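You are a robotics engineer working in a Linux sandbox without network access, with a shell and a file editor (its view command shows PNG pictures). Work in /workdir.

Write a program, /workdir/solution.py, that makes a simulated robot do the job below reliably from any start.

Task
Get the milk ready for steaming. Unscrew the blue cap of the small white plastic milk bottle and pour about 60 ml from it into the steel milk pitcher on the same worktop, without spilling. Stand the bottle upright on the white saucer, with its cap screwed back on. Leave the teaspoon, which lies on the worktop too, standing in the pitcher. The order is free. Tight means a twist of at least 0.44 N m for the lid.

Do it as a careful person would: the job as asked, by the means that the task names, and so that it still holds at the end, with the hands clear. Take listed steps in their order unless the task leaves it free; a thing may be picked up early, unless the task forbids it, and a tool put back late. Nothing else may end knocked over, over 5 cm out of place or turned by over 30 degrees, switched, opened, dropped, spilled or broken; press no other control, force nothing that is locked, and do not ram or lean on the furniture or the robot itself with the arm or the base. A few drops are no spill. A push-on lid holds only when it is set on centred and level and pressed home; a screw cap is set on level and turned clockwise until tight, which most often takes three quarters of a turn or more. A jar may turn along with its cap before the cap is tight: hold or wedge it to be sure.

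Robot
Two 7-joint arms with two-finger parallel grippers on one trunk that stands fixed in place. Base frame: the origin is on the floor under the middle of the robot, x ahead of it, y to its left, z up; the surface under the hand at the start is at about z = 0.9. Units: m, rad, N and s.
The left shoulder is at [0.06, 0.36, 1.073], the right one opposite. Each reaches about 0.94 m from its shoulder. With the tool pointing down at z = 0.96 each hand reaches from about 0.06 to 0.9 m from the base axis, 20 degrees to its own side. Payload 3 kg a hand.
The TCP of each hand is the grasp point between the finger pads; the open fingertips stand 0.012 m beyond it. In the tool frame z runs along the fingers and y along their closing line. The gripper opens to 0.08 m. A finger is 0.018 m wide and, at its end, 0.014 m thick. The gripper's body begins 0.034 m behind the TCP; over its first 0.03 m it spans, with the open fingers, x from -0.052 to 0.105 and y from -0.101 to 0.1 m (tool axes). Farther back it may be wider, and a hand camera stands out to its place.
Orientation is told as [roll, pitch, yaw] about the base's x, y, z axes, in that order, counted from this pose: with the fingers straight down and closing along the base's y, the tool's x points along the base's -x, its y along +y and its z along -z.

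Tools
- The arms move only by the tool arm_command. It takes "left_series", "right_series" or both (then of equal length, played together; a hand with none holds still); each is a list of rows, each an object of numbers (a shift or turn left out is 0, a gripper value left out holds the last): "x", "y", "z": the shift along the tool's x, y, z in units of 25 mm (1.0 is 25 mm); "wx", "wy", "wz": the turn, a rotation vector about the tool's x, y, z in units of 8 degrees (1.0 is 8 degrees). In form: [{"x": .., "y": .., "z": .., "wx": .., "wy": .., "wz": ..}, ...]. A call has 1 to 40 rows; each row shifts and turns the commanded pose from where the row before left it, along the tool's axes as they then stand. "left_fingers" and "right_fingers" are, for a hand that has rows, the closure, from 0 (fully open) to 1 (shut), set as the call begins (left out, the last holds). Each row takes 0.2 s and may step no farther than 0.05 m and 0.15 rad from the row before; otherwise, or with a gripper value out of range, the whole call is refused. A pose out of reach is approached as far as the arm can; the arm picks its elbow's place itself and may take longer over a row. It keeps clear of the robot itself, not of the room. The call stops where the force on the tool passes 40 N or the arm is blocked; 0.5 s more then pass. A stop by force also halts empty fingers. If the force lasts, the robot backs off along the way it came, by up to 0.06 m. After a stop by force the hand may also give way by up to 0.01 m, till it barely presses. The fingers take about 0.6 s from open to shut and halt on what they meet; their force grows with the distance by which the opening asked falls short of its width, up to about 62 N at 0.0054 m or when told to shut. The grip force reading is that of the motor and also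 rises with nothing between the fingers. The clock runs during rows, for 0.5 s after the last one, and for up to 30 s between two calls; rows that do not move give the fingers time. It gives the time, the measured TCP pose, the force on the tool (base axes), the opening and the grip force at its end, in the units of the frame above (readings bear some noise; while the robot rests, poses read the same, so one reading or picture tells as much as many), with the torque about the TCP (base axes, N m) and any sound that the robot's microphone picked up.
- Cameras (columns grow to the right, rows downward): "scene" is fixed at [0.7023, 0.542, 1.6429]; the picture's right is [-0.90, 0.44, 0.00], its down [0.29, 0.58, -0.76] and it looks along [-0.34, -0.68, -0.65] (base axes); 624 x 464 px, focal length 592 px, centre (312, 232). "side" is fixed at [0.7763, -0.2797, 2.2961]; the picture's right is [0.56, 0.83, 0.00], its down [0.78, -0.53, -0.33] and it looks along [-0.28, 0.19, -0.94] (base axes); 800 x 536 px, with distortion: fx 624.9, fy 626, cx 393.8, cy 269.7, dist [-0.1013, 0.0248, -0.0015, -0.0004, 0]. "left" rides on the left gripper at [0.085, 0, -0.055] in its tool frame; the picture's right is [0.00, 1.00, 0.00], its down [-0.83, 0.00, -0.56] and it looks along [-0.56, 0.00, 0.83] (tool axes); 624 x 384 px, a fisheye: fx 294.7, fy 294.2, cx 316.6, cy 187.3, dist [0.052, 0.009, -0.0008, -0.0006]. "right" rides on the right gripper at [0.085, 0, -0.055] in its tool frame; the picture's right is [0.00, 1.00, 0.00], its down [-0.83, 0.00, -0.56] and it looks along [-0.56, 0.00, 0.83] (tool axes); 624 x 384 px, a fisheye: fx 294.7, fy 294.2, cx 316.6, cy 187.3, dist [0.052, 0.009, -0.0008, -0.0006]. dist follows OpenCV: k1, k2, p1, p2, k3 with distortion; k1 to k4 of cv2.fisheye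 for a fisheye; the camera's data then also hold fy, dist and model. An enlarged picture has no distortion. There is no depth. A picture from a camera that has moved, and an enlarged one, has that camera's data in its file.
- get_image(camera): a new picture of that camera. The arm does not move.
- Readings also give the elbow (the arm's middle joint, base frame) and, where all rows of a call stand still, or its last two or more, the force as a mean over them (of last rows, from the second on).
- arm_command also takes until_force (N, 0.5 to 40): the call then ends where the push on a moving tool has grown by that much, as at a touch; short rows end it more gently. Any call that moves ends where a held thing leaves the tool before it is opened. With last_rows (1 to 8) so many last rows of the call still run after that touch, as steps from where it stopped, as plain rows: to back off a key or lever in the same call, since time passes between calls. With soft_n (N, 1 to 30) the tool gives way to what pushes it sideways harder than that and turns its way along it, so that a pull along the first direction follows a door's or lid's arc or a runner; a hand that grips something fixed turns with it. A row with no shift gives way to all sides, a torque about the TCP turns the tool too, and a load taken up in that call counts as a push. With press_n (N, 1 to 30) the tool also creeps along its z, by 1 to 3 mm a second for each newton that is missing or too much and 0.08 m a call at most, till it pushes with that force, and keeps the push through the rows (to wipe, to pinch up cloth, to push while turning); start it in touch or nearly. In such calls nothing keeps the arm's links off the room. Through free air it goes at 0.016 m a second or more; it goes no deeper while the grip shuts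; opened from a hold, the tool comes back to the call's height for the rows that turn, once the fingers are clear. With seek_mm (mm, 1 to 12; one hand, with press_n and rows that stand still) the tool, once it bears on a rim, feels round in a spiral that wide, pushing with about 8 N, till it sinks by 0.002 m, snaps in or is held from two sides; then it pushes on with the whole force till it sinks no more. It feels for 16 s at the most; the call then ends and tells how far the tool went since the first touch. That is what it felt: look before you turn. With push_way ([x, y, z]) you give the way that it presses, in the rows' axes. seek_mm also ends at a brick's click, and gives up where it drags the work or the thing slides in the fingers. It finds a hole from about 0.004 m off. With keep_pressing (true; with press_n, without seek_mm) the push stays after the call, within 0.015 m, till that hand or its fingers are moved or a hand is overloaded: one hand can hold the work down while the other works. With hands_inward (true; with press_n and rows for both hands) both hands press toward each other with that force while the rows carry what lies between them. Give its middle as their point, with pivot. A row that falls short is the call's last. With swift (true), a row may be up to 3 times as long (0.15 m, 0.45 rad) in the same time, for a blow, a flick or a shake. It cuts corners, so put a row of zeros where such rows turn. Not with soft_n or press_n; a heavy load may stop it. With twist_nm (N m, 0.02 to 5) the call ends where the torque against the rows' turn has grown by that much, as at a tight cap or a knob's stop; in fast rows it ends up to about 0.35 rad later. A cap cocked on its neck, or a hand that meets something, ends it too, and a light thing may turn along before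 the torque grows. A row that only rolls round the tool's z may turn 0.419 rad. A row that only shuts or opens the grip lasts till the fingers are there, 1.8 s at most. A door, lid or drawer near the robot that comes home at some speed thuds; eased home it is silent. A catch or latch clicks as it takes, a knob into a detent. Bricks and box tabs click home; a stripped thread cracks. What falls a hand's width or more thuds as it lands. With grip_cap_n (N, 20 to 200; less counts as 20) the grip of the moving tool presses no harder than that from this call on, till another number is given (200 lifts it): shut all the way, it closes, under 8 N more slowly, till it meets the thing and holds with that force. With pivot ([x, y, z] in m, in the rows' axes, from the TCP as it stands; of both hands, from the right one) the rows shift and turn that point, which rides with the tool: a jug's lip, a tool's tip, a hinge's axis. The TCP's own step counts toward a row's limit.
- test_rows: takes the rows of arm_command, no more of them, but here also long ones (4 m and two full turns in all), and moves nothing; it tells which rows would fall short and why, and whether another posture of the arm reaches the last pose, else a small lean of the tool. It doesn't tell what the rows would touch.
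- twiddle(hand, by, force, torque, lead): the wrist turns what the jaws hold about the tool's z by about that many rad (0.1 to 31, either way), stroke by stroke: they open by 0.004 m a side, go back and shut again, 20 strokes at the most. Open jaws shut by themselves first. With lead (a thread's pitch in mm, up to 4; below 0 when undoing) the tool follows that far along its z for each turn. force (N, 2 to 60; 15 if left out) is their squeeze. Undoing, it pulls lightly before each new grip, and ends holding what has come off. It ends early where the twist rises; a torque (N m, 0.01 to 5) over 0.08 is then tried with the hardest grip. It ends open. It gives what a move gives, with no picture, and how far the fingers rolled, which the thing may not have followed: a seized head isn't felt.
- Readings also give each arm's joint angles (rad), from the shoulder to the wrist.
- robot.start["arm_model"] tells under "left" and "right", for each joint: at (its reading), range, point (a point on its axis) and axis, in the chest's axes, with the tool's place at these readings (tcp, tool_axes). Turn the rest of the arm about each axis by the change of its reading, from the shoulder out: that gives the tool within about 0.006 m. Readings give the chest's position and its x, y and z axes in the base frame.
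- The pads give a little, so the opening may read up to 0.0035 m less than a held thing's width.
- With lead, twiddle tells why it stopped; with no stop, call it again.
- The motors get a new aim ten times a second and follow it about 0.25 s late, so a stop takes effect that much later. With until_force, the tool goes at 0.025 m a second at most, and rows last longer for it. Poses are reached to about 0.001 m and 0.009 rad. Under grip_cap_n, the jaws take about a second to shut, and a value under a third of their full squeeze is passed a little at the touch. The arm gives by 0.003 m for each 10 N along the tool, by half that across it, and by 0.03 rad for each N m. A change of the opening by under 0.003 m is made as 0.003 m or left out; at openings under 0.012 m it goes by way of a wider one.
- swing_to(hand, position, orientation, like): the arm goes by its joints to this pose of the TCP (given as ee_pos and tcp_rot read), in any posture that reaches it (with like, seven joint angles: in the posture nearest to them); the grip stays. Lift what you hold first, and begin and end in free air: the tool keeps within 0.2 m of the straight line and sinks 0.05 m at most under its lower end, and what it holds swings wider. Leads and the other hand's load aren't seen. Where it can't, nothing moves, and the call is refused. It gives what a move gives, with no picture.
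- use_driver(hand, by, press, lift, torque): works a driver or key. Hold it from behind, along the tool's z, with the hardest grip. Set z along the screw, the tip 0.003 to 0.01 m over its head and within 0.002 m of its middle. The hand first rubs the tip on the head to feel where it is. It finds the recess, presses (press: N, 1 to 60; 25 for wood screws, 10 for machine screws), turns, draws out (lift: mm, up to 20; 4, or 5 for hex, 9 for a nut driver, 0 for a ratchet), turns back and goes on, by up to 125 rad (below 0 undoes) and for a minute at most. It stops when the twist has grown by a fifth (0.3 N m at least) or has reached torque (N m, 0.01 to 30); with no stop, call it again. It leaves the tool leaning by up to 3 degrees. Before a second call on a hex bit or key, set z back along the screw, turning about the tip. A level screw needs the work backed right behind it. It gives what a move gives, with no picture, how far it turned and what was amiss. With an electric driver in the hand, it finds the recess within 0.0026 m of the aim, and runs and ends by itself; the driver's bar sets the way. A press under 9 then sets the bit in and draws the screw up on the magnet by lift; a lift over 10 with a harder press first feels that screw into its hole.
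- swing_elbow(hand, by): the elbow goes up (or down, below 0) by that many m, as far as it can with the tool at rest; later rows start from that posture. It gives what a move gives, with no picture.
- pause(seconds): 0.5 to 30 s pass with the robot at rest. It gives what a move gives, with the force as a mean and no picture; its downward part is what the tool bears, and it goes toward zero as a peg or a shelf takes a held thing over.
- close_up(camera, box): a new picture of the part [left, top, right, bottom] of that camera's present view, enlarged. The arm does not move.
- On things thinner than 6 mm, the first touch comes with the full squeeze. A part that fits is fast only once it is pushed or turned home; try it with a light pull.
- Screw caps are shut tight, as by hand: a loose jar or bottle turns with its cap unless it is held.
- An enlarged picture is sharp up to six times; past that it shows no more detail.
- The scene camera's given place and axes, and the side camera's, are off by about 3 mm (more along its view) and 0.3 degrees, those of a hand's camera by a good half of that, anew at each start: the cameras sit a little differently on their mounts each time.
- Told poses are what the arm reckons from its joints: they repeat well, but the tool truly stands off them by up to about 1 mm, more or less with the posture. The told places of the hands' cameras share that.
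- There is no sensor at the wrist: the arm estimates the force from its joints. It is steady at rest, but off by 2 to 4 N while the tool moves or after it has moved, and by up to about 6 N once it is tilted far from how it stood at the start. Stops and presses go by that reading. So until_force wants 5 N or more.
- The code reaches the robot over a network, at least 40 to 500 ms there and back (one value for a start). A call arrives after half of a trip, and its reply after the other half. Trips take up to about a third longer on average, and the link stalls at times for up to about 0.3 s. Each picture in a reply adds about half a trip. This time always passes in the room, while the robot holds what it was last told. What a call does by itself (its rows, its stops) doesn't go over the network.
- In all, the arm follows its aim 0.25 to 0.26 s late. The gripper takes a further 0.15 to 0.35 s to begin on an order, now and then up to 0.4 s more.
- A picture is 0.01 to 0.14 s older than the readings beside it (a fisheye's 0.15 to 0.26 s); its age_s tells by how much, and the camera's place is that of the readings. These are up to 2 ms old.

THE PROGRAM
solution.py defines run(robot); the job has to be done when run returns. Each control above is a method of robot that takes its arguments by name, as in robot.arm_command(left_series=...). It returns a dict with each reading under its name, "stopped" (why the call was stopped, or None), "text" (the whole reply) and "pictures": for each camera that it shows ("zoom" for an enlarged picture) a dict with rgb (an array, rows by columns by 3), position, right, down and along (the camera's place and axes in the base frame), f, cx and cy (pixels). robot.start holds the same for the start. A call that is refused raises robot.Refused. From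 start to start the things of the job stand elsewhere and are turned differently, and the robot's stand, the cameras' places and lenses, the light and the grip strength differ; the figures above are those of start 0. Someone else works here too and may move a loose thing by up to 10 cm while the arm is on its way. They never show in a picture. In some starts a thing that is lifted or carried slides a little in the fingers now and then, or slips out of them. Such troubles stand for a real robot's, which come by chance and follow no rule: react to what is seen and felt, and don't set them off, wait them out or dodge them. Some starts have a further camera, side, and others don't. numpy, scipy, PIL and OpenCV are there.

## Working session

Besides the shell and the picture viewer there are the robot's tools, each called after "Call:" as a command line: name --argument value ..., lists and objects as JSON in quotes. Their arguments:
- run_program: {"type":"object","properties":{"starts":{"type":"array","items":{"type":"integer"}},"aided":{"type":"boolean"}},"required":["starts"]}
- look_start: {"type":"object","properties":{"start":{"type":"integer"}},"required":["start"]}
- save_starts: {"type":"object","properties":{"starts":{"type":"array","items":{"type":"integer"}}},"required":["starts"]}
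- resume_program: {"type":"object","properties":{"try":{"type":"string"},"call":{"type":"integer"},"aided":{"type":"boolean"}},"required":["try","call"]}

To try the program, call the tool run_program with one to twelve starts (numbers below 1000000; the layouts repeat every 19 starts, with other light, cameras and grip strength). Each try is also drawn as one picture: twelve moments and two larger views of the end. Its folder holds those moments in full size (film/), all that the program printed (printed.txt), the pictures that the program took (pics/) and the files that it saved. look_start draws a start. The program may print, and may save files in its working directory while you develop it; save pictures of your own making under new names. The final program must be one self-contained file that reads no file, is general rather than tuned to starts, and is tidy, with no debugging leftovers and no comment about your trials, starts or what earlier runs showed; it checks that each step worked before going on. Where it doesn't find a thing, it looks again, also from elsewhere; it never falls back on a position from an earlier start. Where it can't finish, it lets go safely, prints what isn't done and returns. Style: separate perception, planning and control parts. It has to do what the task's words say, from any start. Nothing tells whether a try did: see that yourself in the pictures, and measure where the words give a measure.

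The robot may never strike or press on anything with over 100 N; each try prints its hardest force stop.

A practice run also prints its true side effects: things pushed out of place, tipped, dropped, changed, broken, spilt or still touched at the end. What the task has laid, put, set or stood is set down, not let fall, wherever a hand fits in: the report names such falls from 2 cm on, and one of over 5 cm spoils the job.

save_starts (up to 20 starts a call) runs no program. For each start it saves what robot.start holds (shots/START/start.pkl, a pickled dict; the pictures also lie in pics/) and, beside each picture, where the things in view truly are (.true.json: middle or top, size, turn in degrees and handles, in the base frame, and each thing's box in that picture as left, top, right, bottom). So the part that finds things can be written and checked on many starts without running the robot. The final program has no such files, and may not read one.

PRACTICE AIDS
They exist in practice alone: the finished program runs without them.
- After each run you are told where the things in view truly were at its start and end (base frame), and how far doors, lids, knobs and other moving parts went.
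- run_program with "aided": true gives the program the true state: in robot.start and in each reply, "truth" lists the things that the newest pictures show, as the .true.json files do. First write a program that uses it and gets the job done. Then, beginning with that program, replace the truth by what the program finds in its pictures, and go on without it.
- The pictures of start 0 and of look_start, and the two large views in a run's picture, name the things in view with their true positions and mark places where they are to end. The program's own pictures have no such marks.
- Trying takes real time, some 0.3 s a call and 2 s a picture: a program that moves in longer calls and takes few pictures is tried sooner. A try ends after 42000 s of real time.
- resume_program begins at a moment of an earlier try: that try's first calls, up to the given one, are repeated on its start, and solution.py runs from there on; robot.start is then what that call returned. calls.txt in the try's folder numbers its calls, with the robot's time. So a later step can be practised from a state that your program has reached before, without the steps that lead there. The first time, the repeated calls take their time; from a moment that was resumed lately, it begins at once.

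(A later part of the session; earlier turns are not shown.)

View /workdir/dev/out/c.png

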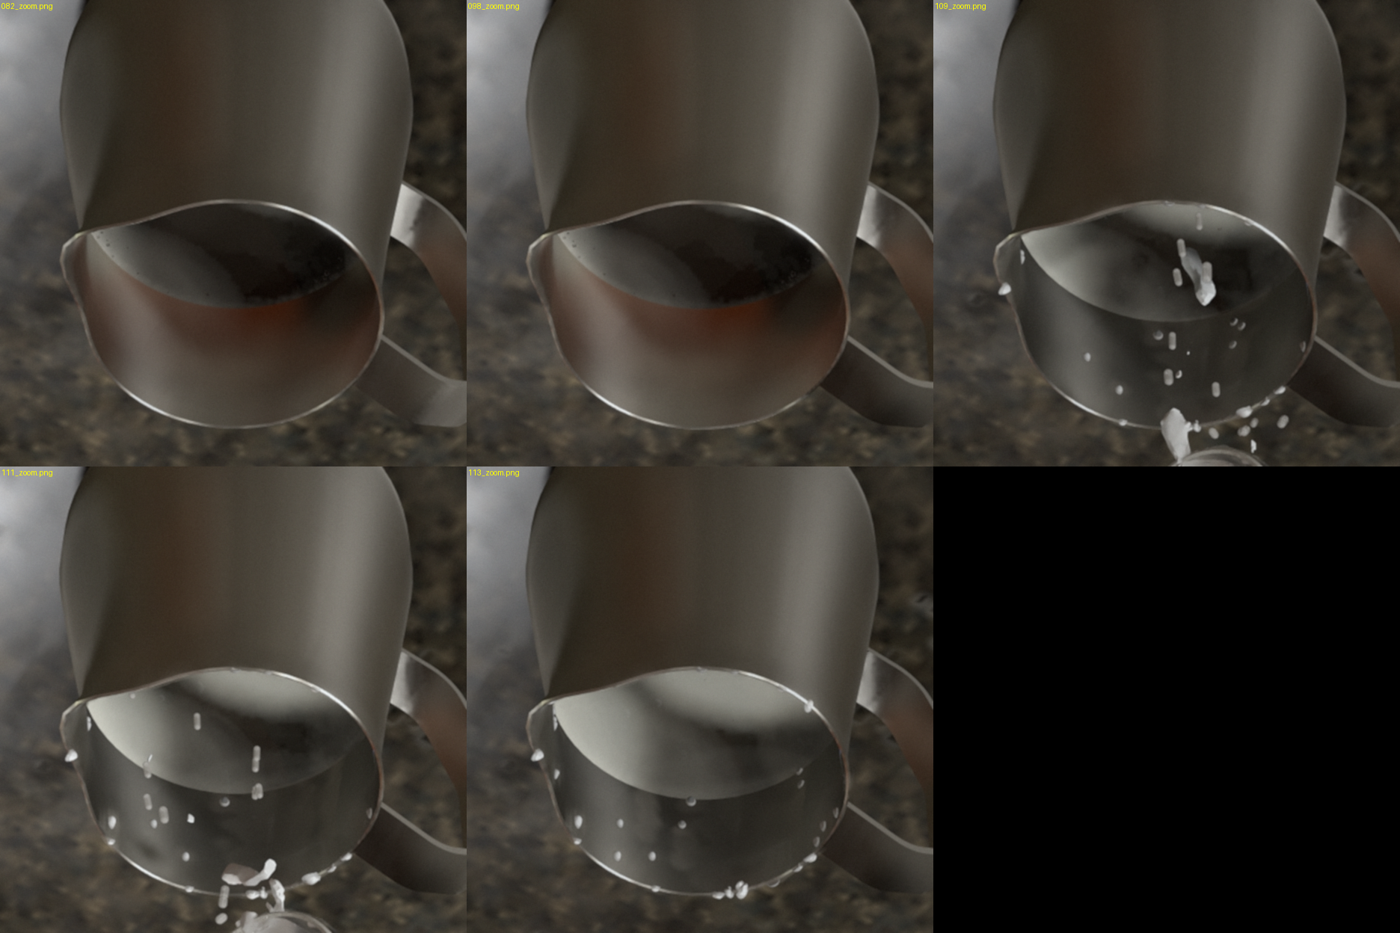

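View /workdir/dev/out/a.png

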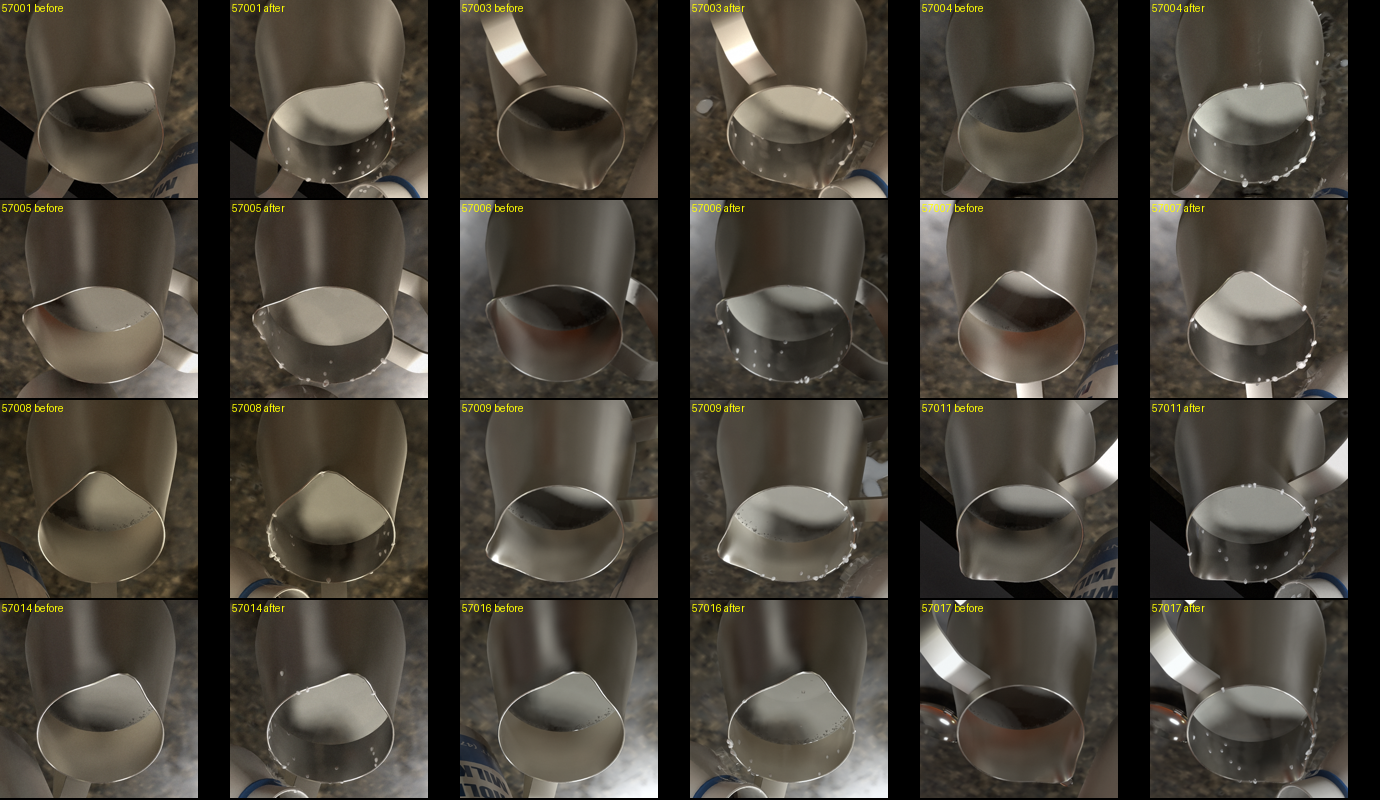

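```bash
cd /workdir/dev; cat vol.py; for d in ../runs/02[0136]_*; do grep " level" $d/log.txt | awk -v n=$(basename $d) '{printf (NR==1? n" ":"") "%s(%s) ", $2, $6} END{print ""}' | cut -c1-250; done | head -50
```

```text
import numpy as np
PROF=np.array([(0.031,0.001),(0.0352,0.008),(0.0352,0.100),(0.0322,0.112),(0.0262,0.123),(0.0185,0.132),(0.017,0.135),(0.017,0.153)])
zz=np.linspace(0.001,0.153,300); rr=np.interp(zz,PROF[:,1],PROF[:,0]); dz=zz[1]-zz[0]
def V(th,head=0):
    # liquid where  z cos - x sin <= 0.153 cos - 0.017 sin + head
    x0=(zz*np.cos(th)-(0.153*np.cos(th)-0.017*np.sin(th)+head))/np.sin(th)
    c=np.clip(x0/rr,-1,1); return (rr**2*(np.arccos(c)-c*np.sqrt(1-c*c))).sum()*dz*1e6
if __name__=='__main__':
    cum=np.cumsum(np.pi*rr**2)*dz*1e6
    for d in range(20,96,4):
        v=V(np.radians(d)); print(d,round(v),round(V(np.radians(d),0.003)),round(V(np.radians(d),0.006)),'level',round(np.interp(v,cum,zz),4))
020_start100 49.4(0.7) 49.4(0.7) 49.2(0.69) 49.3(0.71) 49.4(0.7) 49.3(0.69) 49.2(0.76) 49.2(0.87) 49.3(0.8) 50.6(0.72) 51.5(0.72) 53.5(0.72) 56.7(0.75) 59.0(0.84) 61.1(0.83) 63.0(0.82) 64.5(0.82) 
020_start101 48.3(0.68) 47.8(0.68) 48.1(0.71) 48.4(0.63) 48.1(0.69) 49.1(0.62) 52.5(0.65) 53.5(0.62) 55.1(0.64) 57.0(0.55) 59.8(0.64) 61.3(0.7) 62.2(0.77) 62.6(0.71) 
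020_start102 48.8(0.8) 48.6(0.81) 49.0(0.8) 48.7(0.79) 49.2(0.8) 49.0(0.8) 48.7(0.8) 49.0(0.8) 48.3(0.77) 49.1(0.78) 49.7(0.82) 51.6(0.75) 53.6(0.77) 55.5(0.98) 57.4(0.99) 59.7(0.99) 61.9(0.98) 63.3(0.99) 
020_start103 47.3(0.69) 47.2(0.65) 47.4(0.63) 47.4(0.84) 48.5(0.67) 50.4(0.59) 54.0(0.74) 57.0(0.82) 58.8(0.75) 60.5(0.83) 61.3(0.83) 
020_start104 48.1(0.89) 47.9(0.89) 48.1(0.89) 47.9(0.89) 48.1(0.89) 47.9(0.89) 47.7(0.89) 47.8(0.85) 48.3(0.81) 50.7(0.63) 54.0(0.76) 57.4(0.93) 60.6(0.9) 62.5(0.98) 
020_start105 49.0(0.79) 48.8(0.78) 48.7(0.81) 48.9(0.81) 49.2(0.91) 51.5(0.84) 54.2(0.85) 56.7(0.92) 57.9(0.89) 60.3(0.81) 62.5(0.69) 63.0(0.75) 
020_start106 49.3(0.66) 49.3(0.71) 49.4(0.71) 49.2(0.7) 49.3(0.65) 49.3(0.67) 48.9(0.74) 49.6(0.8) 51.5(0.68) 53.9(0.56) 54.8(0.56) 59.8(0.79) 62.8(0.96) 
020_start107 47.9(0.96) 47.8(0.96) 47.9(0.96) 48.0(0.96) 47.8(0.97) 47.6(0.67) 47.8(0.71) 50.1(0.57) 52.8(0.67) 54.8(0.84) 57.8(0.91) 60.9(0.98) 61.7(0.99) 
020_start108 48.1(0.98) 47.8(0.96) 47.7(0.96) 48.2(0.86) 48.0(0.87) 50.0(0.84) 52.2(0.85) 55.6(0.96) 57.1(0.96) 59.4(0.99) 61.3(0.94) 62.7(0.98) 
020_start109 48.9(0.54) 48.5(0.52) 49.0(0.55) 48.3(0.64) 49.4(0.72) 51.2(0.69) 53.8(0.74) 56.5(0.77) 59.8(0.79) 62.1(0.81) 62.2(0.8) 63.4(0.82) 63.1(0.46) 
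020_start110 48.5(0.79) 48.6(0.8) 48.5(0.92) 48.8(0.84) 48.5(0.79) 48.9(0.9) 48.6(0.9) 48.7(0.88) 48.8(0.9) 48.6(0.64) 48.7(0.61) 50.4(0.56) 53.4(0.65) 54.4(0.7) 56.7(0.6) 58.7(0.69) 60.8(0.64) 62.6(0.82) 
020_start111 48.6(0.64) 48.3(0.62) 48.3(0.63) 49.0(0.75) 50.7(0.56) 53.5(0.75) 55.4(0.68) 57.0(0.62) 59.1(0.67) 61.4(0.69) 62.4(0.72) 
021_start112 48.1(0.96) 48.2(0.96) 48.0(0.94) 48.1(0.96) 48.1(0.94) 48.2(0.93) 48.2(0.71) 48.4(0.73) 49.6(0.58) 52.5(0.68) 55.5(0.88) 58.7(0.92) 60.6(0.92) 63.2(0.87) 
021_start113 48.8(0.86) 48.9(0.86) 48.6(0.86) 49.1(0.85) 48.6(0.82) 49.6(0.83) 52.2(0.8) 55.6(0.83) 58.1(0.73) 60.4(0.77) 62.4(0.77) 62.9(0.59) 
021_start114 45.6(0.51) 45.7(0.5) 47.2(0.51) 47.6(0.52) 47.5(0.55) 47.4(0.57) 49.0(0.85) 49.1(0.85) 51.0(0.84) 53.0(0.74) 54.6(0.91) 56.3(0.84) 58.2(0.84) 60.1(0.98) 
021_start115 49.2(0.74) 49.2(0.74) 48.8(0.7) 49.4(0.76) 49.2(0.75) 49.2(0.77) 48.7(0.81) 51.2(0.66) 53.1(0.85) 55.0(0.77) 56.9(0.83) 58.9(0.88) 61.2(0.97) 63.0(0.93) 63.9(0.98) 
021_start116 47.2(0.59) 47.1(0.62) 47.1(0.56) 46.9(0.59) 48.9(0.58) 47.1(0.6) 47.2(0.61) 47.1(0.61) 47.3(0.57) 48.8(0.86) 49.4(0.8) 50.1(0.67) 52.3(0.61) 55.2(0.7) 58.3(0.76) 60.8(0.71) 
021_start117 48.2(0.82) 48.3(0.81) 48.3(0.82) 48.2(0.81) 48.0(0.83) 48.2(0.81) 47.9(0.82) 48.1(0.84) 48.4(0.79) 48.1(0.86) 49.1(0.82) 49.8(0.71) 52.8(0.75) 57.5(0.88) 61.2(0.96) 61.4(0.9) 63.2(0.9) 63.9(0.95) 
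021_start118 49.4(0.88) 49.4(0.89) 49.5(0.92) 49.5(0.56) 51.1(0.71) 52.9(0.55) 56.5(0.83) 59.0(0.85) 60.0(0.77) 61.5(0.8) 63.4(0.72) 64.0(0.86) 
021_start2001 47.8(0.72) 47.8(0.7) 47.6(0.75) 47.6(0.74) 47.9(0.74) 47.8(0.75) 47.8(0.75) 47.8(0.74) 47.9(0.77) 47.9(0.83) 48.8(0.8) 50.8(0.72) 52.5(0.56) 56.8(0.73) 60.2(0.76) 62.7(0.83) 
021_start2002 48.4(0.57) 48.2(0.57) 48.5(0.61) 48.8(0.65) 48.2(0.64) 50.4(0.74) 51.9(0.69) 54.0(0.72) 55.9(0.68) 58.2(0.67) 59.7(0.7) 61.3(0.91) 62.9(0.76) 
021_start2003 47.8(0.63) 48.3(0.58) 47.7(0.51) 47.7(0.61) 47.9(0.7) 48.3(0.67) 48.4(0.77) 49.6(0.65) 51.5(0.51) 53.7(0.6) 55.9(0.75) 56.9(0.78) 59.5(0.77) 62.0(0.84) 
021_start2004 48.7(0.77) 48.7(0.79) 48.6(0.78) 48.7(0.79) 48.5(0.76) 48.9(0.88) 50.8(0.66) 53.3(0.79) 56.2(0.94) 58.4(0.97) 60.4(0.96) 62.6(0.99) 63.2(0.99) 
021_start2005 48.7(0.87) 48.8(0.82) 48.6(0.83) 48.6(0.87) 48.9(0.83) 48.7(0.86) 48.6(0.88) 48.8(0.85) 48.7(0.85) 49.1(0.81) 50.2(0.75) 52.4(0.74) 55.3(0.77) 57.5(0.83) 59.5(0.79) 61.5(0.73) 63.9(0.84) 
023_start31007 46.9(0.94) 47.1(0.92) 47.0(0.94) 47.0(0.94) 46.9(0.94) 46.8(0.95) 46.9(0.93) 47.1(0.88) 47.2(0.9) 47.7(0.83) 49.0(0.75) 51.4(0.74) 54.3(0.63) 57.0(0.66) 59.3(0.76) 60.8(0.97) 
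023_start31008 48.5(0.75) 48.3(0.75) 48.3(0.72) 47.9(0.8) 48.1(0.82) 48.3(0.77) 47.9(0.76) 48.4(0.82) 49.4(0.73) 50.4(0.76) 53.3(0.79) 55.3(0.75) 57.9(0.77) 59.7(0.61) 62.3(0.76) 63.3(0.81) 
023_start31009 48.2(0.69) 48.3(0.64) 48.1(0.7) 47.9(0.63) 48.3(0.69) 47.6(0.63) 47.9(0.63) 48.1(0.81) 47.7(0.88) 48.3(0.87) 48.7(0.88) 50.8(0.77) 52.6(0.71) 55.0(0.76) 56.3(0.9) 58.6(0.93) 60.8(0.99) 62.5(1.0) 
023_start31010 48.2(0.61) 48.1(0.62) 48.1(0.62) 48.2(0.62) 48.2(0.62) 48.3(0.59) 47.9(0.83) 48.1(0.79) 49.2(0.8) 51.2(0.74) 53.7(0.82) 57.5(0.91) 61.1(0.99) 62.7(0.98) 
023_start31011 47.9(0.84) 47.9(0.84) 48.0(0.84) 48.0(0.86) 48.0(0.86) 48.0(0.87) 48.0(0.84) 47.7(0.88) 48.4(0.9) 50.7(0.7) 53.4(0.76) 56.1(0.86) 58.0(0.97) 60.6(0.92) 62.6(0.98) 
023_start31012 49.2(0.69) 48.9(0.68) 49.1(0.68) 48.9(0.67) 49.0(0.69) 48.8(0.7) 49.0(0.68) 49.0(0.8) 49.5(0.7) 51.5(0.46) 53.6(0.82) 54.1(0.89) 55.7(0.87) 58.8(0.81) 61.8(0.93) 63.9(0.94) 
023_start31013 49.0(0.65) 49.1(0.65) 49.0(0.64) 49.0(0.62) 49.0(0.63) 49.1(0.6) 49.2(0.61) 49.0(0.51) 48.9(0.78) 49.4(0.74) 50.2(0.7) 52.3(0.76) 54.2(0.81) 56.3(0.76) 58.8(0.72) 60.4(0.83) 62.1(0.76) 63.7(0.81) 
023_start31014 49.0(0.72) 48.8(0.68) 49.2(0.69) 49.0(0.69) 48.8(0.73) 48.9(0.66) 49.0(0.91) 49.4(0.8) 51.0(0.77) 54.1(0.71) 56.8(0.81) 58.9(0.84) 61.1(0.81) 63.5(0.9) 64.5(0.92) 
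023_start31015 49.0(0.6) 49.1(0.6) 48.7(0.59) 48.8(0.6) 49.1(0.64) 48.9(0.65) 48.9(0.83) 49.6(0.76) 50.0(0.74) 53.0(0.6) 56.0(0.84) 57.5(0.84) 59.4(0.74) 61.9(0.82) 63.8(0.85) 
023_start31016 48.6(0.47) 48.6(0.53) 48.6(0.47) 48.5(0.5) 48.8(0.6) 48.6(0.67) 50.3(0.72) 52.6(0.72) 54.4(0.79) 56.0(0.87) 58.0(0.87) 59.9(0.79) 61.7(0.79) 63.6(0.72) 
023_start31017 48.2(0.88) 47.9(0.88) 48.1(0.87) 48.1(0.9) 47.9(0.83) 48.0(0.8) 48.9(0.76) 51.0(0.64) 53.4(0.74) 55.4(0.91) 57.1(0.95) 58.7(0.9) 60.8(0.99) 63.1(0.99) 
023_start31018 48.7(0.88) 48.7(0.87) 48.5(0.86) 48.8(0.84) 50.8(0.83) 54.2(0.88) 56.9(0.83) 59.4(0.82) 62.0(0.83) 62.7(0.73) 
026_start39995 49.1(0.7) 49.1(0.72) 49.1(0.71) 48.9(0.78) 48.6(0.69) 49.0(0.78) 48.5(0.68) 49.5(0.64) 51.3(0.7) 52.6(0.49) 56.5(0.68) 59.9(0.73) 63.4(0.84) 
026_start39997 48.8(0.83) 48.6(0.86) 48.6(0.84) 48.6(0.85) 48.8(0.82) 48.9(0.82) 48.9(0.81) 49.7(0.71) 51.7(0.73) 54.4(0.84) 56.9(0.92) 60.1(0.85) 62.7(0.89) 
026_start40002 48.9(0.76) 48.9(0.78) 48.5(0.77) 48.9(0.79) 48.9(0.8) 48.7(0.85) 49.2(0.81) 50.5(0.74) 52.8(0.78) 55.2(0.76) 57.1(0.92) 58.4(0.81) 60.4(0.96) 63.1(0.94) 63.7(0.94) 
026_start40003 46.8(0.44) 46.3(0.45) 46.4(0.46) 46.4(0.46) 46.6(0.45) 47.8(0.65) 48.4(0.68) 50.1(0.74) 52.1(0.7) 54.5(0.79) 56.5(0.73) 58.5(0.89) 60.2(0.92) 61.4(0.97) 
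026_start40004 47.5(0.9) 47.8(0.89) 47.5(0.89) 47.3(0.88) 47.3(0.89) 47.8(0.89) 47.6(0.91) 47.4(0.91) 47.6(0.92) 47.4(0.89) 47.5(0.8) 48.1(0.8) 49.9(0.74) 51.9(0.7) 54.1(0.69) 56.6(0.97) 58.2(0.85) 60.6(0.99) 62.3(0.99) 
026_start40005 49.2(0.78) 48.9(0.79) 49.4(0.79) 48.9(0.95) 50.6(0.87) 53.7(0.94) 55.1(0.86) 56.8(0.94) 58.9(0.95) 60.9(0.95) 62.2(0.89) 63.1(0.87) 64.1(0.82) 
026_start40007 48.1(0.76) 48.0(0.73) 48.0(0.77) 48.3(0.77) 48.3(0.77) 48.2(0.78) 48.2(0.79) 48.0(0.77) 48.4(0.77) 48.2(0.87) 49.1(0.75) 52.3(0.69) 54.9(0.91) 58.3(0.98) 60.4(1.0) 62.6(1.0) 
026_start40008 47.8(0.73) 47.8(0.8) 47.8(0.78) 48.0(0.8) 47.7(0.9) 49.7(0.84) 51.4(0.7) 53.4(0.61) 56.8(0.81) 58.3(0.87) 60.2(0.78) 61.6(0.78) 
026_start40009 47.8(0.63) 48.3(0.62) 47.9(0.65) 48.2(0.67) 47.6(0.7) 47.7(0.69) 47.6(0.69) 47.6(0.7) 48.2(0.75) 48.8(0.71) 50.4(0.69) 52.8(0.74) 55.7(0.69) 58.4(0.72) 61.0(0.74) 62.3(0.75) 
026_start40010 48.4(0.69) 48.4(0.62) 48.4(0.64) 48.3(0.6) 49.2(0.43) 51.8(0.68) 55.4(0.56) 58.2(0.69) 61.3(0.64) 61.7(0.65) 62.6(0.6) 61.9(0.45) 
026_start40011 48.7(0.63) 48.7(0.64) 48.7(0.65) 48.8(0.7) 48.7(0.71) 48.7(0.71) 48.7(0.74) 48.6(0.73) 48.6(0.72) 48.4(0.76) 49.1(0.72) 50.4(0.66) 52.5(0.66) 55.6(0.62) 58.6(0.7) 61.8(0.69) 63.5(0.72) 
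026_start40013 47.6(0.91) 48.0(0.84) 47.7(0.89) 47.5(0.88) 47.5(0.88) 47.6(0.74) 48.1(0.66) 49.7(0.66) 51.9(0.73) 54.0(0.69) 56.1(0.53) 58.5(0.73) 60.2(0.76) 62.3(0.84) 
```

```bash
cd /workdir/dev && ls && wc -l s_?.py && md5sum ../solution.py final1.py && grep -n "def milk_level" -A75 s_c.py
```

```text
bak1
bak2
bak3
bak4
bak5
bak6
bak7
bak8
bak9
build.sh
chk.py
chk2.py
common.py
dbg.py
dbg2.py
e1.py
e2.py
e2r.py
e3b.py
e3r.py
e4r.py
e5r.py
el.py
f1.py
f2.py
f3.py
f4.py
f5.py
fa.py
fa2.py
fa3.py
far.py
far2.py
far3.py
ff.py
ff2.py
final1.py
geo.py
jt.py
jt2.py
jt3.py
k1.py
k2.py
kin0.py
lg.sh
lib0.py
mk2.py
mk3.py
mk4.py
mk5.py
mk6.py
mk7.py
mo.py
mock.py
mont.py
moved.py
mp.py
names.py
out
ov.py
pf.py
pf2.py
pf3.py
pf4.py
pf5.py
pf6.py
pf7.py
s_a.py
s_b.py
s_c.py
s_d.py
s_e.py
s_f.py
second.py
slides.py
slips2.py
sp1.py
sp2.py
sp3.py
span.py
sumr.sh
sv.py
t0.py
t1.py
t10.py
t11.py
t12.py
t13.py
t14.py
t15.py
t16.py
t17.py
t18.py
t19.py
t2.py
t20.py
t21.py
t22.py
t23.py
t24.py
t25.py
t26.py
t3.py
t4.py
t5.py
t6.py
t7.py
t8.py
t9.py
v1.py
v2.py
v3.py
v4.py
vol.py
wrap.py
x1.py
x2.py
x3.py
x4.py
x5.py
x6.py
xr.py
  122 s_a.py
  177 s_b.py
  287 s_c.py
  497 s_d.py
  146 s_e.py
  638 s_f.py
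 1867 total
e1cd324f81388d58ec088d1b94996c28  ../solution.py
e1cd324f81388d58ec088d1b94996c28  final1.py
274:def milk_level(view, pitcher, low, high):
275-    """The height, between two bounds, of the line where the milk meets the pitcher's far wall."""
276-    heights = np.arange(low - 0.002, high + 0.002, 0.0001)
277-    angles = bearing(pitcher[:3] - view.position) + np.radians(np.linspace(-60, 60, 120))
278-    wall = pitcher[:3] + level(angles) * wall_radius(heights)[:, None, None] + heights[:, None, None] * Z
279-    grey, seen = view.sample(view.grey, wall)
280-    sight = view.position - wall
281-    crossing = wall + sight * (pitcher[2] + RIM_HEIGHT - wall[..., 2:]) / sight[..., 2:]
282-    seen &= np.linalg.norm((crossing - pitcher[:3])[..., :2], axis=-1) < RIM_RADIUS - 0.003
283-    slope = np.gradient(cv2.GaussianBlur(grey, (0, 0), sigmaX=3, sigmaY=3), axis=0)
284-    score = ((np.tanh(np.abs(slope) / 0.015) * seen).sum(1) / np.maximum(seen.sum(1), 30))[20:-20]
285-    return heights[20 + score.argmax()], score.max()
286-
287-
```

```bash
cd /workdir/dev && cat chk.py && echo ------- && cat chk2.py && grep -n "def gauge" -A110 s_f.py
```

```text
import glob,json,os,sys
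for f in 'abc': exec(open(f'/workdir/dev/s_{f}.py').read())
from PIL import Image, ImageDraw
P={57001:(.376,.01,15),57003:(.437,.116,-119),57004:(.488,.059,8),57005:(.418,.194,-159),57006:(.634,.166,93),57007:(.581,.135,29),57008:(.543,-.085,113),57009:(.532,.04,150),57011:(.386,.019,-177),57014:(.387,.159,111),57016:(.438,.192,124),57017:(.65,.201,-103)}
def view(f):
    p=json.load(open(f[:-3]+'json')); p['rgb']=np.array(Image.open(f).convert('RGB')); return View(p,'left',np.zeros(6))
sheet=Image.new('RGB',(6*230,4*200))
for n,(s,(x,y,a)) in enumerate(P.items()):
    fs=sorted(glob.glob(f'/workdir/runs/027_start{s}/pics/*.png')); runs=[[]]
    for f in fs:
        if f.endswith('zoom.png'): runs[-1].append(f)
        else: runs.append([])
    seq=max(runs,key=len); yaw=np.radians(a); guess=np.r_[np.array([x,y,TABLE])+0.018*level(yaw),yaw]
    place,fit=refine('pitcher',view(seq[0]),guess); hs=[]
    for f in seq:
        lo,hi=(hs[-1]-.002,hs[-1]+.008) if hs else (.025,.072); h,sc=milk_level(view(f),place,lo,hi); hs.append(h)
    print(s,f'rim fit {fit:.2f}  level {hs[0]*1e3:.1f} -> {hs[-1]*1e3:.1f} mm  poured {milk_below(hs[-1])-milk_below(hs[0]):.1f} ml  last fit {sc:.2f}  n {len(seq)}')
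    for k,f in enumerate((seq[0],seq[-1])):
        im=Image.open(f).convert('RGB'); im.thumbnail((228,198)); ImageDraw.Draw(im).text((2,2),f'{s} {"before after".split()[k]}',fill='yellow'); sheet.paste(im,((n%3*2+k)*230,n//3*200))
sheet.save('out/a.png')
sheet=Image.new('RGB',(4*400,3*298))
for n,s in enumerate(P):
    im=Image.open(sorted(glob.glob(f'/workdir/runs/027_start{s}/film/*.png'))[-1]).convert('RGB'); im.thumbnail((400,298)); ImageDraw.Draw(im).text((2,2),str(s),fill='yellow'); sheet.paste(im,(n%4*400,n//4*298))
sheet.save('out/b.png')
-------
import glob,json,os,sys
for f in 'abc': exec(open(f'/workdir/dev/s_{f}.py').read())
from PIL import Image, ImageDraw
np.set_printoptions(precision=4,suppress=True)
def view(f):
    p=json.load(open(f[:-3]+'json')); p['rgb']=np.array(Image.open(f).convert('RGB')); return View(p,'left',np.zeros(6))
s=57006; x,y,a=.634,.166,93
fs=sorted(glob.glob(f'/workdir/runs/027_start{s}/pics/*.png')); runs=[[]]
for f in fs:
    if f.endswith('zoom.png'): runs[-1].append(f)
    else: runs.append([])
seq=max(runs,key=len); yaw=np.radians(a); guess=np.r_[np.array([x,y,TABLE])+0.018*level(yaw),yaw]
place,fit=refine('pitcher',view(seq[0]),guess); print(guess,place,fit); hs=[]
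for f in seq:
    lo,hi=(hs[-1]-.002,hs[-1]+.008) if hs else (.025,.072); v=view(f); h,sc=milk_level(v,place,lo,hi); hs.append(h); h2,s2=milk_level(v,place,.04,.072)
    print(os.path.basename(f),f'{h*1e3:.1f} {sc:.2f} ml {milk_below(h)-milk_below(hs[0]):.1f} | free {h2*1e3:.1f} {s2:.2f}',v.position)
pick=[seq[0],seq[len(seq)//2],seq[-3],seq[-2],seq[-1]]
i=fs.index(seq[-1]); print([os.path.basename(f) for f in fs[i-1:i+8]])
W=Image.open(seq[0]).size; sheet=Image.new('RGB',(3*W[0],2*W[1]))
for n,f in enumerate(pick):
    im=Image.open(f).convert('RGB'); ImageDraw.Draw(im).text((2,2),os.path.basename(f),fill='yellow'); sheet.paste(im,(n%3*W[0],n//3*W[1]))
sheet.thumbnail((1400,1000)); sheet.save('out/c.png')
434:    def gauge(self, wide):
435-        """Reads the level in the pitcher; tells how much has been poured in all."""
436-        pitcher = self.places['pitcher']
437-        bounds = self.levels[-1] + np.array([-0.002, 0.008]) if self.levels else (0.025, 0.072)
438-        for _ in range(2):
439-            view = self.body.zoom(wide, pitcher[:3] + 0.07 * Z, 0.05)
440-            height, fit = milk_level(view, pitcher, *bounds) if view else (0, 0)
441-            if fit > LEVEL_FIT:
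442-                self.levels.append(height)
443-                self.in_doubt.discard('pitcher')
444-                return milk_below(height) - milk_below(self.levels[0])
445-        self.in_doubt.add('pitcher')
446-        raise Trouble('the level of the milk is not to be seen')
447-
448-    def fill(self, heading):
449-        """Tilts the bottle bit by bit, while the left hand's camera follows the level in the pitcher."""
450-        body, wide, tilts = self.body, self.body.look('left'), [TILTS[0]]
451-        poses = np.array([self.planner.pour_pose(body.hold['right'], heading, tilt)[0] for tilt in TILTS])
452-
453-        def tip(onward):
454-            tilts.extend(onward)
455-            if body.play({'right': [np.array([np.interp(tilt, TILTS, each) for each in poses.T]) for tilt in onward]}):
456-                raise Trouble('the pouring hand was stopped')
457-
458-        poured, tilt = self.gauge(wide), np.radians(38)
459-        try:
460-            for _ in range(3):
461-                if poured > TARGET_ML - 5:
462-                    return
463-                self.raise_elbow('right')
464-                tip(np.linspace(tilts[-1], tilt, 7)[1:])
465-                dosing, wait = Dosing(tilt, body.readings['clock'] - 1.5, poured), None
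466-                for _ in range(40):
467-                    poured = self.gauge(wide)
468-                    wait = dosing.update(body.readings['clock'], poured)
469-                    if wait is not None:
470-                        break
471-                    tip(np.linspace(tilts[-1], dosing.tilt, 3)[1:])
472-                tilt = tilts[-1]
473-                tip([tilt] * int(round((wait or 0) / 0.2)) + list(tilt - np.radians([7, 13, 16, 16, 16, 16, 16])))
474-                poured = self.gauge(wide)
475-            if poured < TARGET_ML - 10:
476-                raise Trouble('too little milk has come out')
477-        finally:
478-            tip(np.linspace(tilts[-1], TILTS[0], 2 + int((tilts[-1] - TILTS[0]) / 0.07))[1:])
479-
480-    # ---- the spoon
481-
482-    def nearer_hand(self, name):
483-        return 'left' if self.places[name][1] > 0 else 'right'
484-
485-    def kind_of_pinch(self):
486-        """The most useful kind of pinch for which the spoon lies well; None if there is none."""
487-        for kind, most in ('stand', 12), ('carry', np.inf), ('reach', np.inf):
488-            option = self.choose(self.planner.spoon_grasps(self.places['spoon'], kind), needed=False)
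489-            if option and option.cost < most:
490-                return kind
491-        return None
492-
493-    def lift_spoon(self, kind):
494-        body = self.body
495-        option = self.approach('spoon', lambda: self.planner.spoon_grasps(self.places['spoon'], kind),
496-                               self.nearer_hand('spoon'))
497-        hand, grasp = option.hand, option.poses[2]
498-        touched = body.touch(hand, shifted(grasp, -0.005 * Z), 5.0)
499-        if body.pose(hand)[2] > grasp[2] + 0.003:
500-            touched = body.touch(hand, shifted(grasp, -0.005 * Z), 6.0)
501-        if touched:
502-            body.move(hand, shifted(body.pose(hand), 0.0007 * Z))
503-        self.take(hand, option.hold)
504-        del self.places['spoon']
505-        self.spoon_grip = kind
506-        body.move(hand, shifted(body.pose(hand), 0.028 * Z), pace=0.5)
507-
508-    def rake_spoon(self):
509-        """Draws the spoon over the worktop to where it may be pinched."""
510-        body = self.body
511-        option = self.approach('spoon', lambda: self.planner.spoon_rakes(self.places['spoon']),
512-                               self.nearer_hand('spoon'))
513-        hand = option.hand
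514-        body.touch(hand, shifted(option.poses[2], -0.005 * Z), 5.0)
515-        start = shifted(body.pose(hand), 0.001 * Z)
516-        self.places['spoon'] = self.places['spoon'] + np.r_[0.7 * option.stroke, 0]
517-        self.in_doubt.add('spoon')
518-        body.move(hand, start)
519-        body.touch(hand, shifted(start, option.stroke), 12.0, 0.004)
520-        body.move(hand, shifted(body.pose(hand), 0.035 * Z), pace=0.6)
521-
522-    def fetch_spoon(self):
523-        """Gets the spoon into a hand that can stand it, laying it down in a better place first if need be."""
524-        for _ in range(8):
525-            hand = self.body.holder('spoon')
526-            if hand and self.spoon_grip == 'stand':
527-                return hand
528-            if hand:
529-                self.put_aside(hand, [0.55, 0])
530-                continue
531-            self.park(*HANDS)
532-            if 'spoon' in self.in_doubt:
533-                self.find('spoon', self.nearer_hand('spoon'))
534-                continue
535-            kind = self.kind_of_pinch()
536-            if kind:
537-                self.lift_spoon(kind)
538-            else:
539-                self.rake_spoon()
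540-        raise Trouble('the spoon cannot be taken so as to stand it')
541-
542-    def spoon_stands(self, hand):
543-        """Whether a look from above shows the spoon's handle in the pitcher."""
544-        self.park(other(hand))
```

```bash
cd /workdir/dev && grep -n "class Dosing" -A90 s_d.py; ls /workdir; ls /workdir/tries 2>/dev/null | tail -70
```

```text
477:class Dosing:
478-    """Steers the bottle's tilt so that the flow eases off as the pitcher fills."""
479-
480-    def __init__(self, tilt, clock, poured):
481-        self.capacities = np.array([bottle_capacity(each) for each in TILTS])
482-        self.tilt, self.clock, self.poured = tilt, clock, poured
483-
484-    def update(self, clock, poured):
485-        """Takes a new reading and sets the next tilt. If the target will be met before the next
486-        reading, tells in how many seconds the bottle has to start tilting back."""
487-        cycle, gain = clock - self.clock, max(poured - self.poured, 0)
488-        self.clock, self.poured = clock, poured
489-        flow, missing = gain / cycle, TARGET_ML - poured
490-        wait = missing / max(flow, 0.1) - 0.15 * cycle
491-        if wait < cycle:
492-            return max(wait, 0)
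493-        wanted = np.clip(missing / (2.5 * cycle), 2, 8)
494-        capacity = np.interp(self.tilt, TILTS, self.capacities) - np.clip(gain + 2.5 * (wanted - flow), -5, 20)
495-        self.tilt = min(np.interp(-capacity, -self.capacities, TILTS), self.tilt + np.radians(8))
496-        return None
497-
dev
pics
runs
shots
solution.py
start0
```

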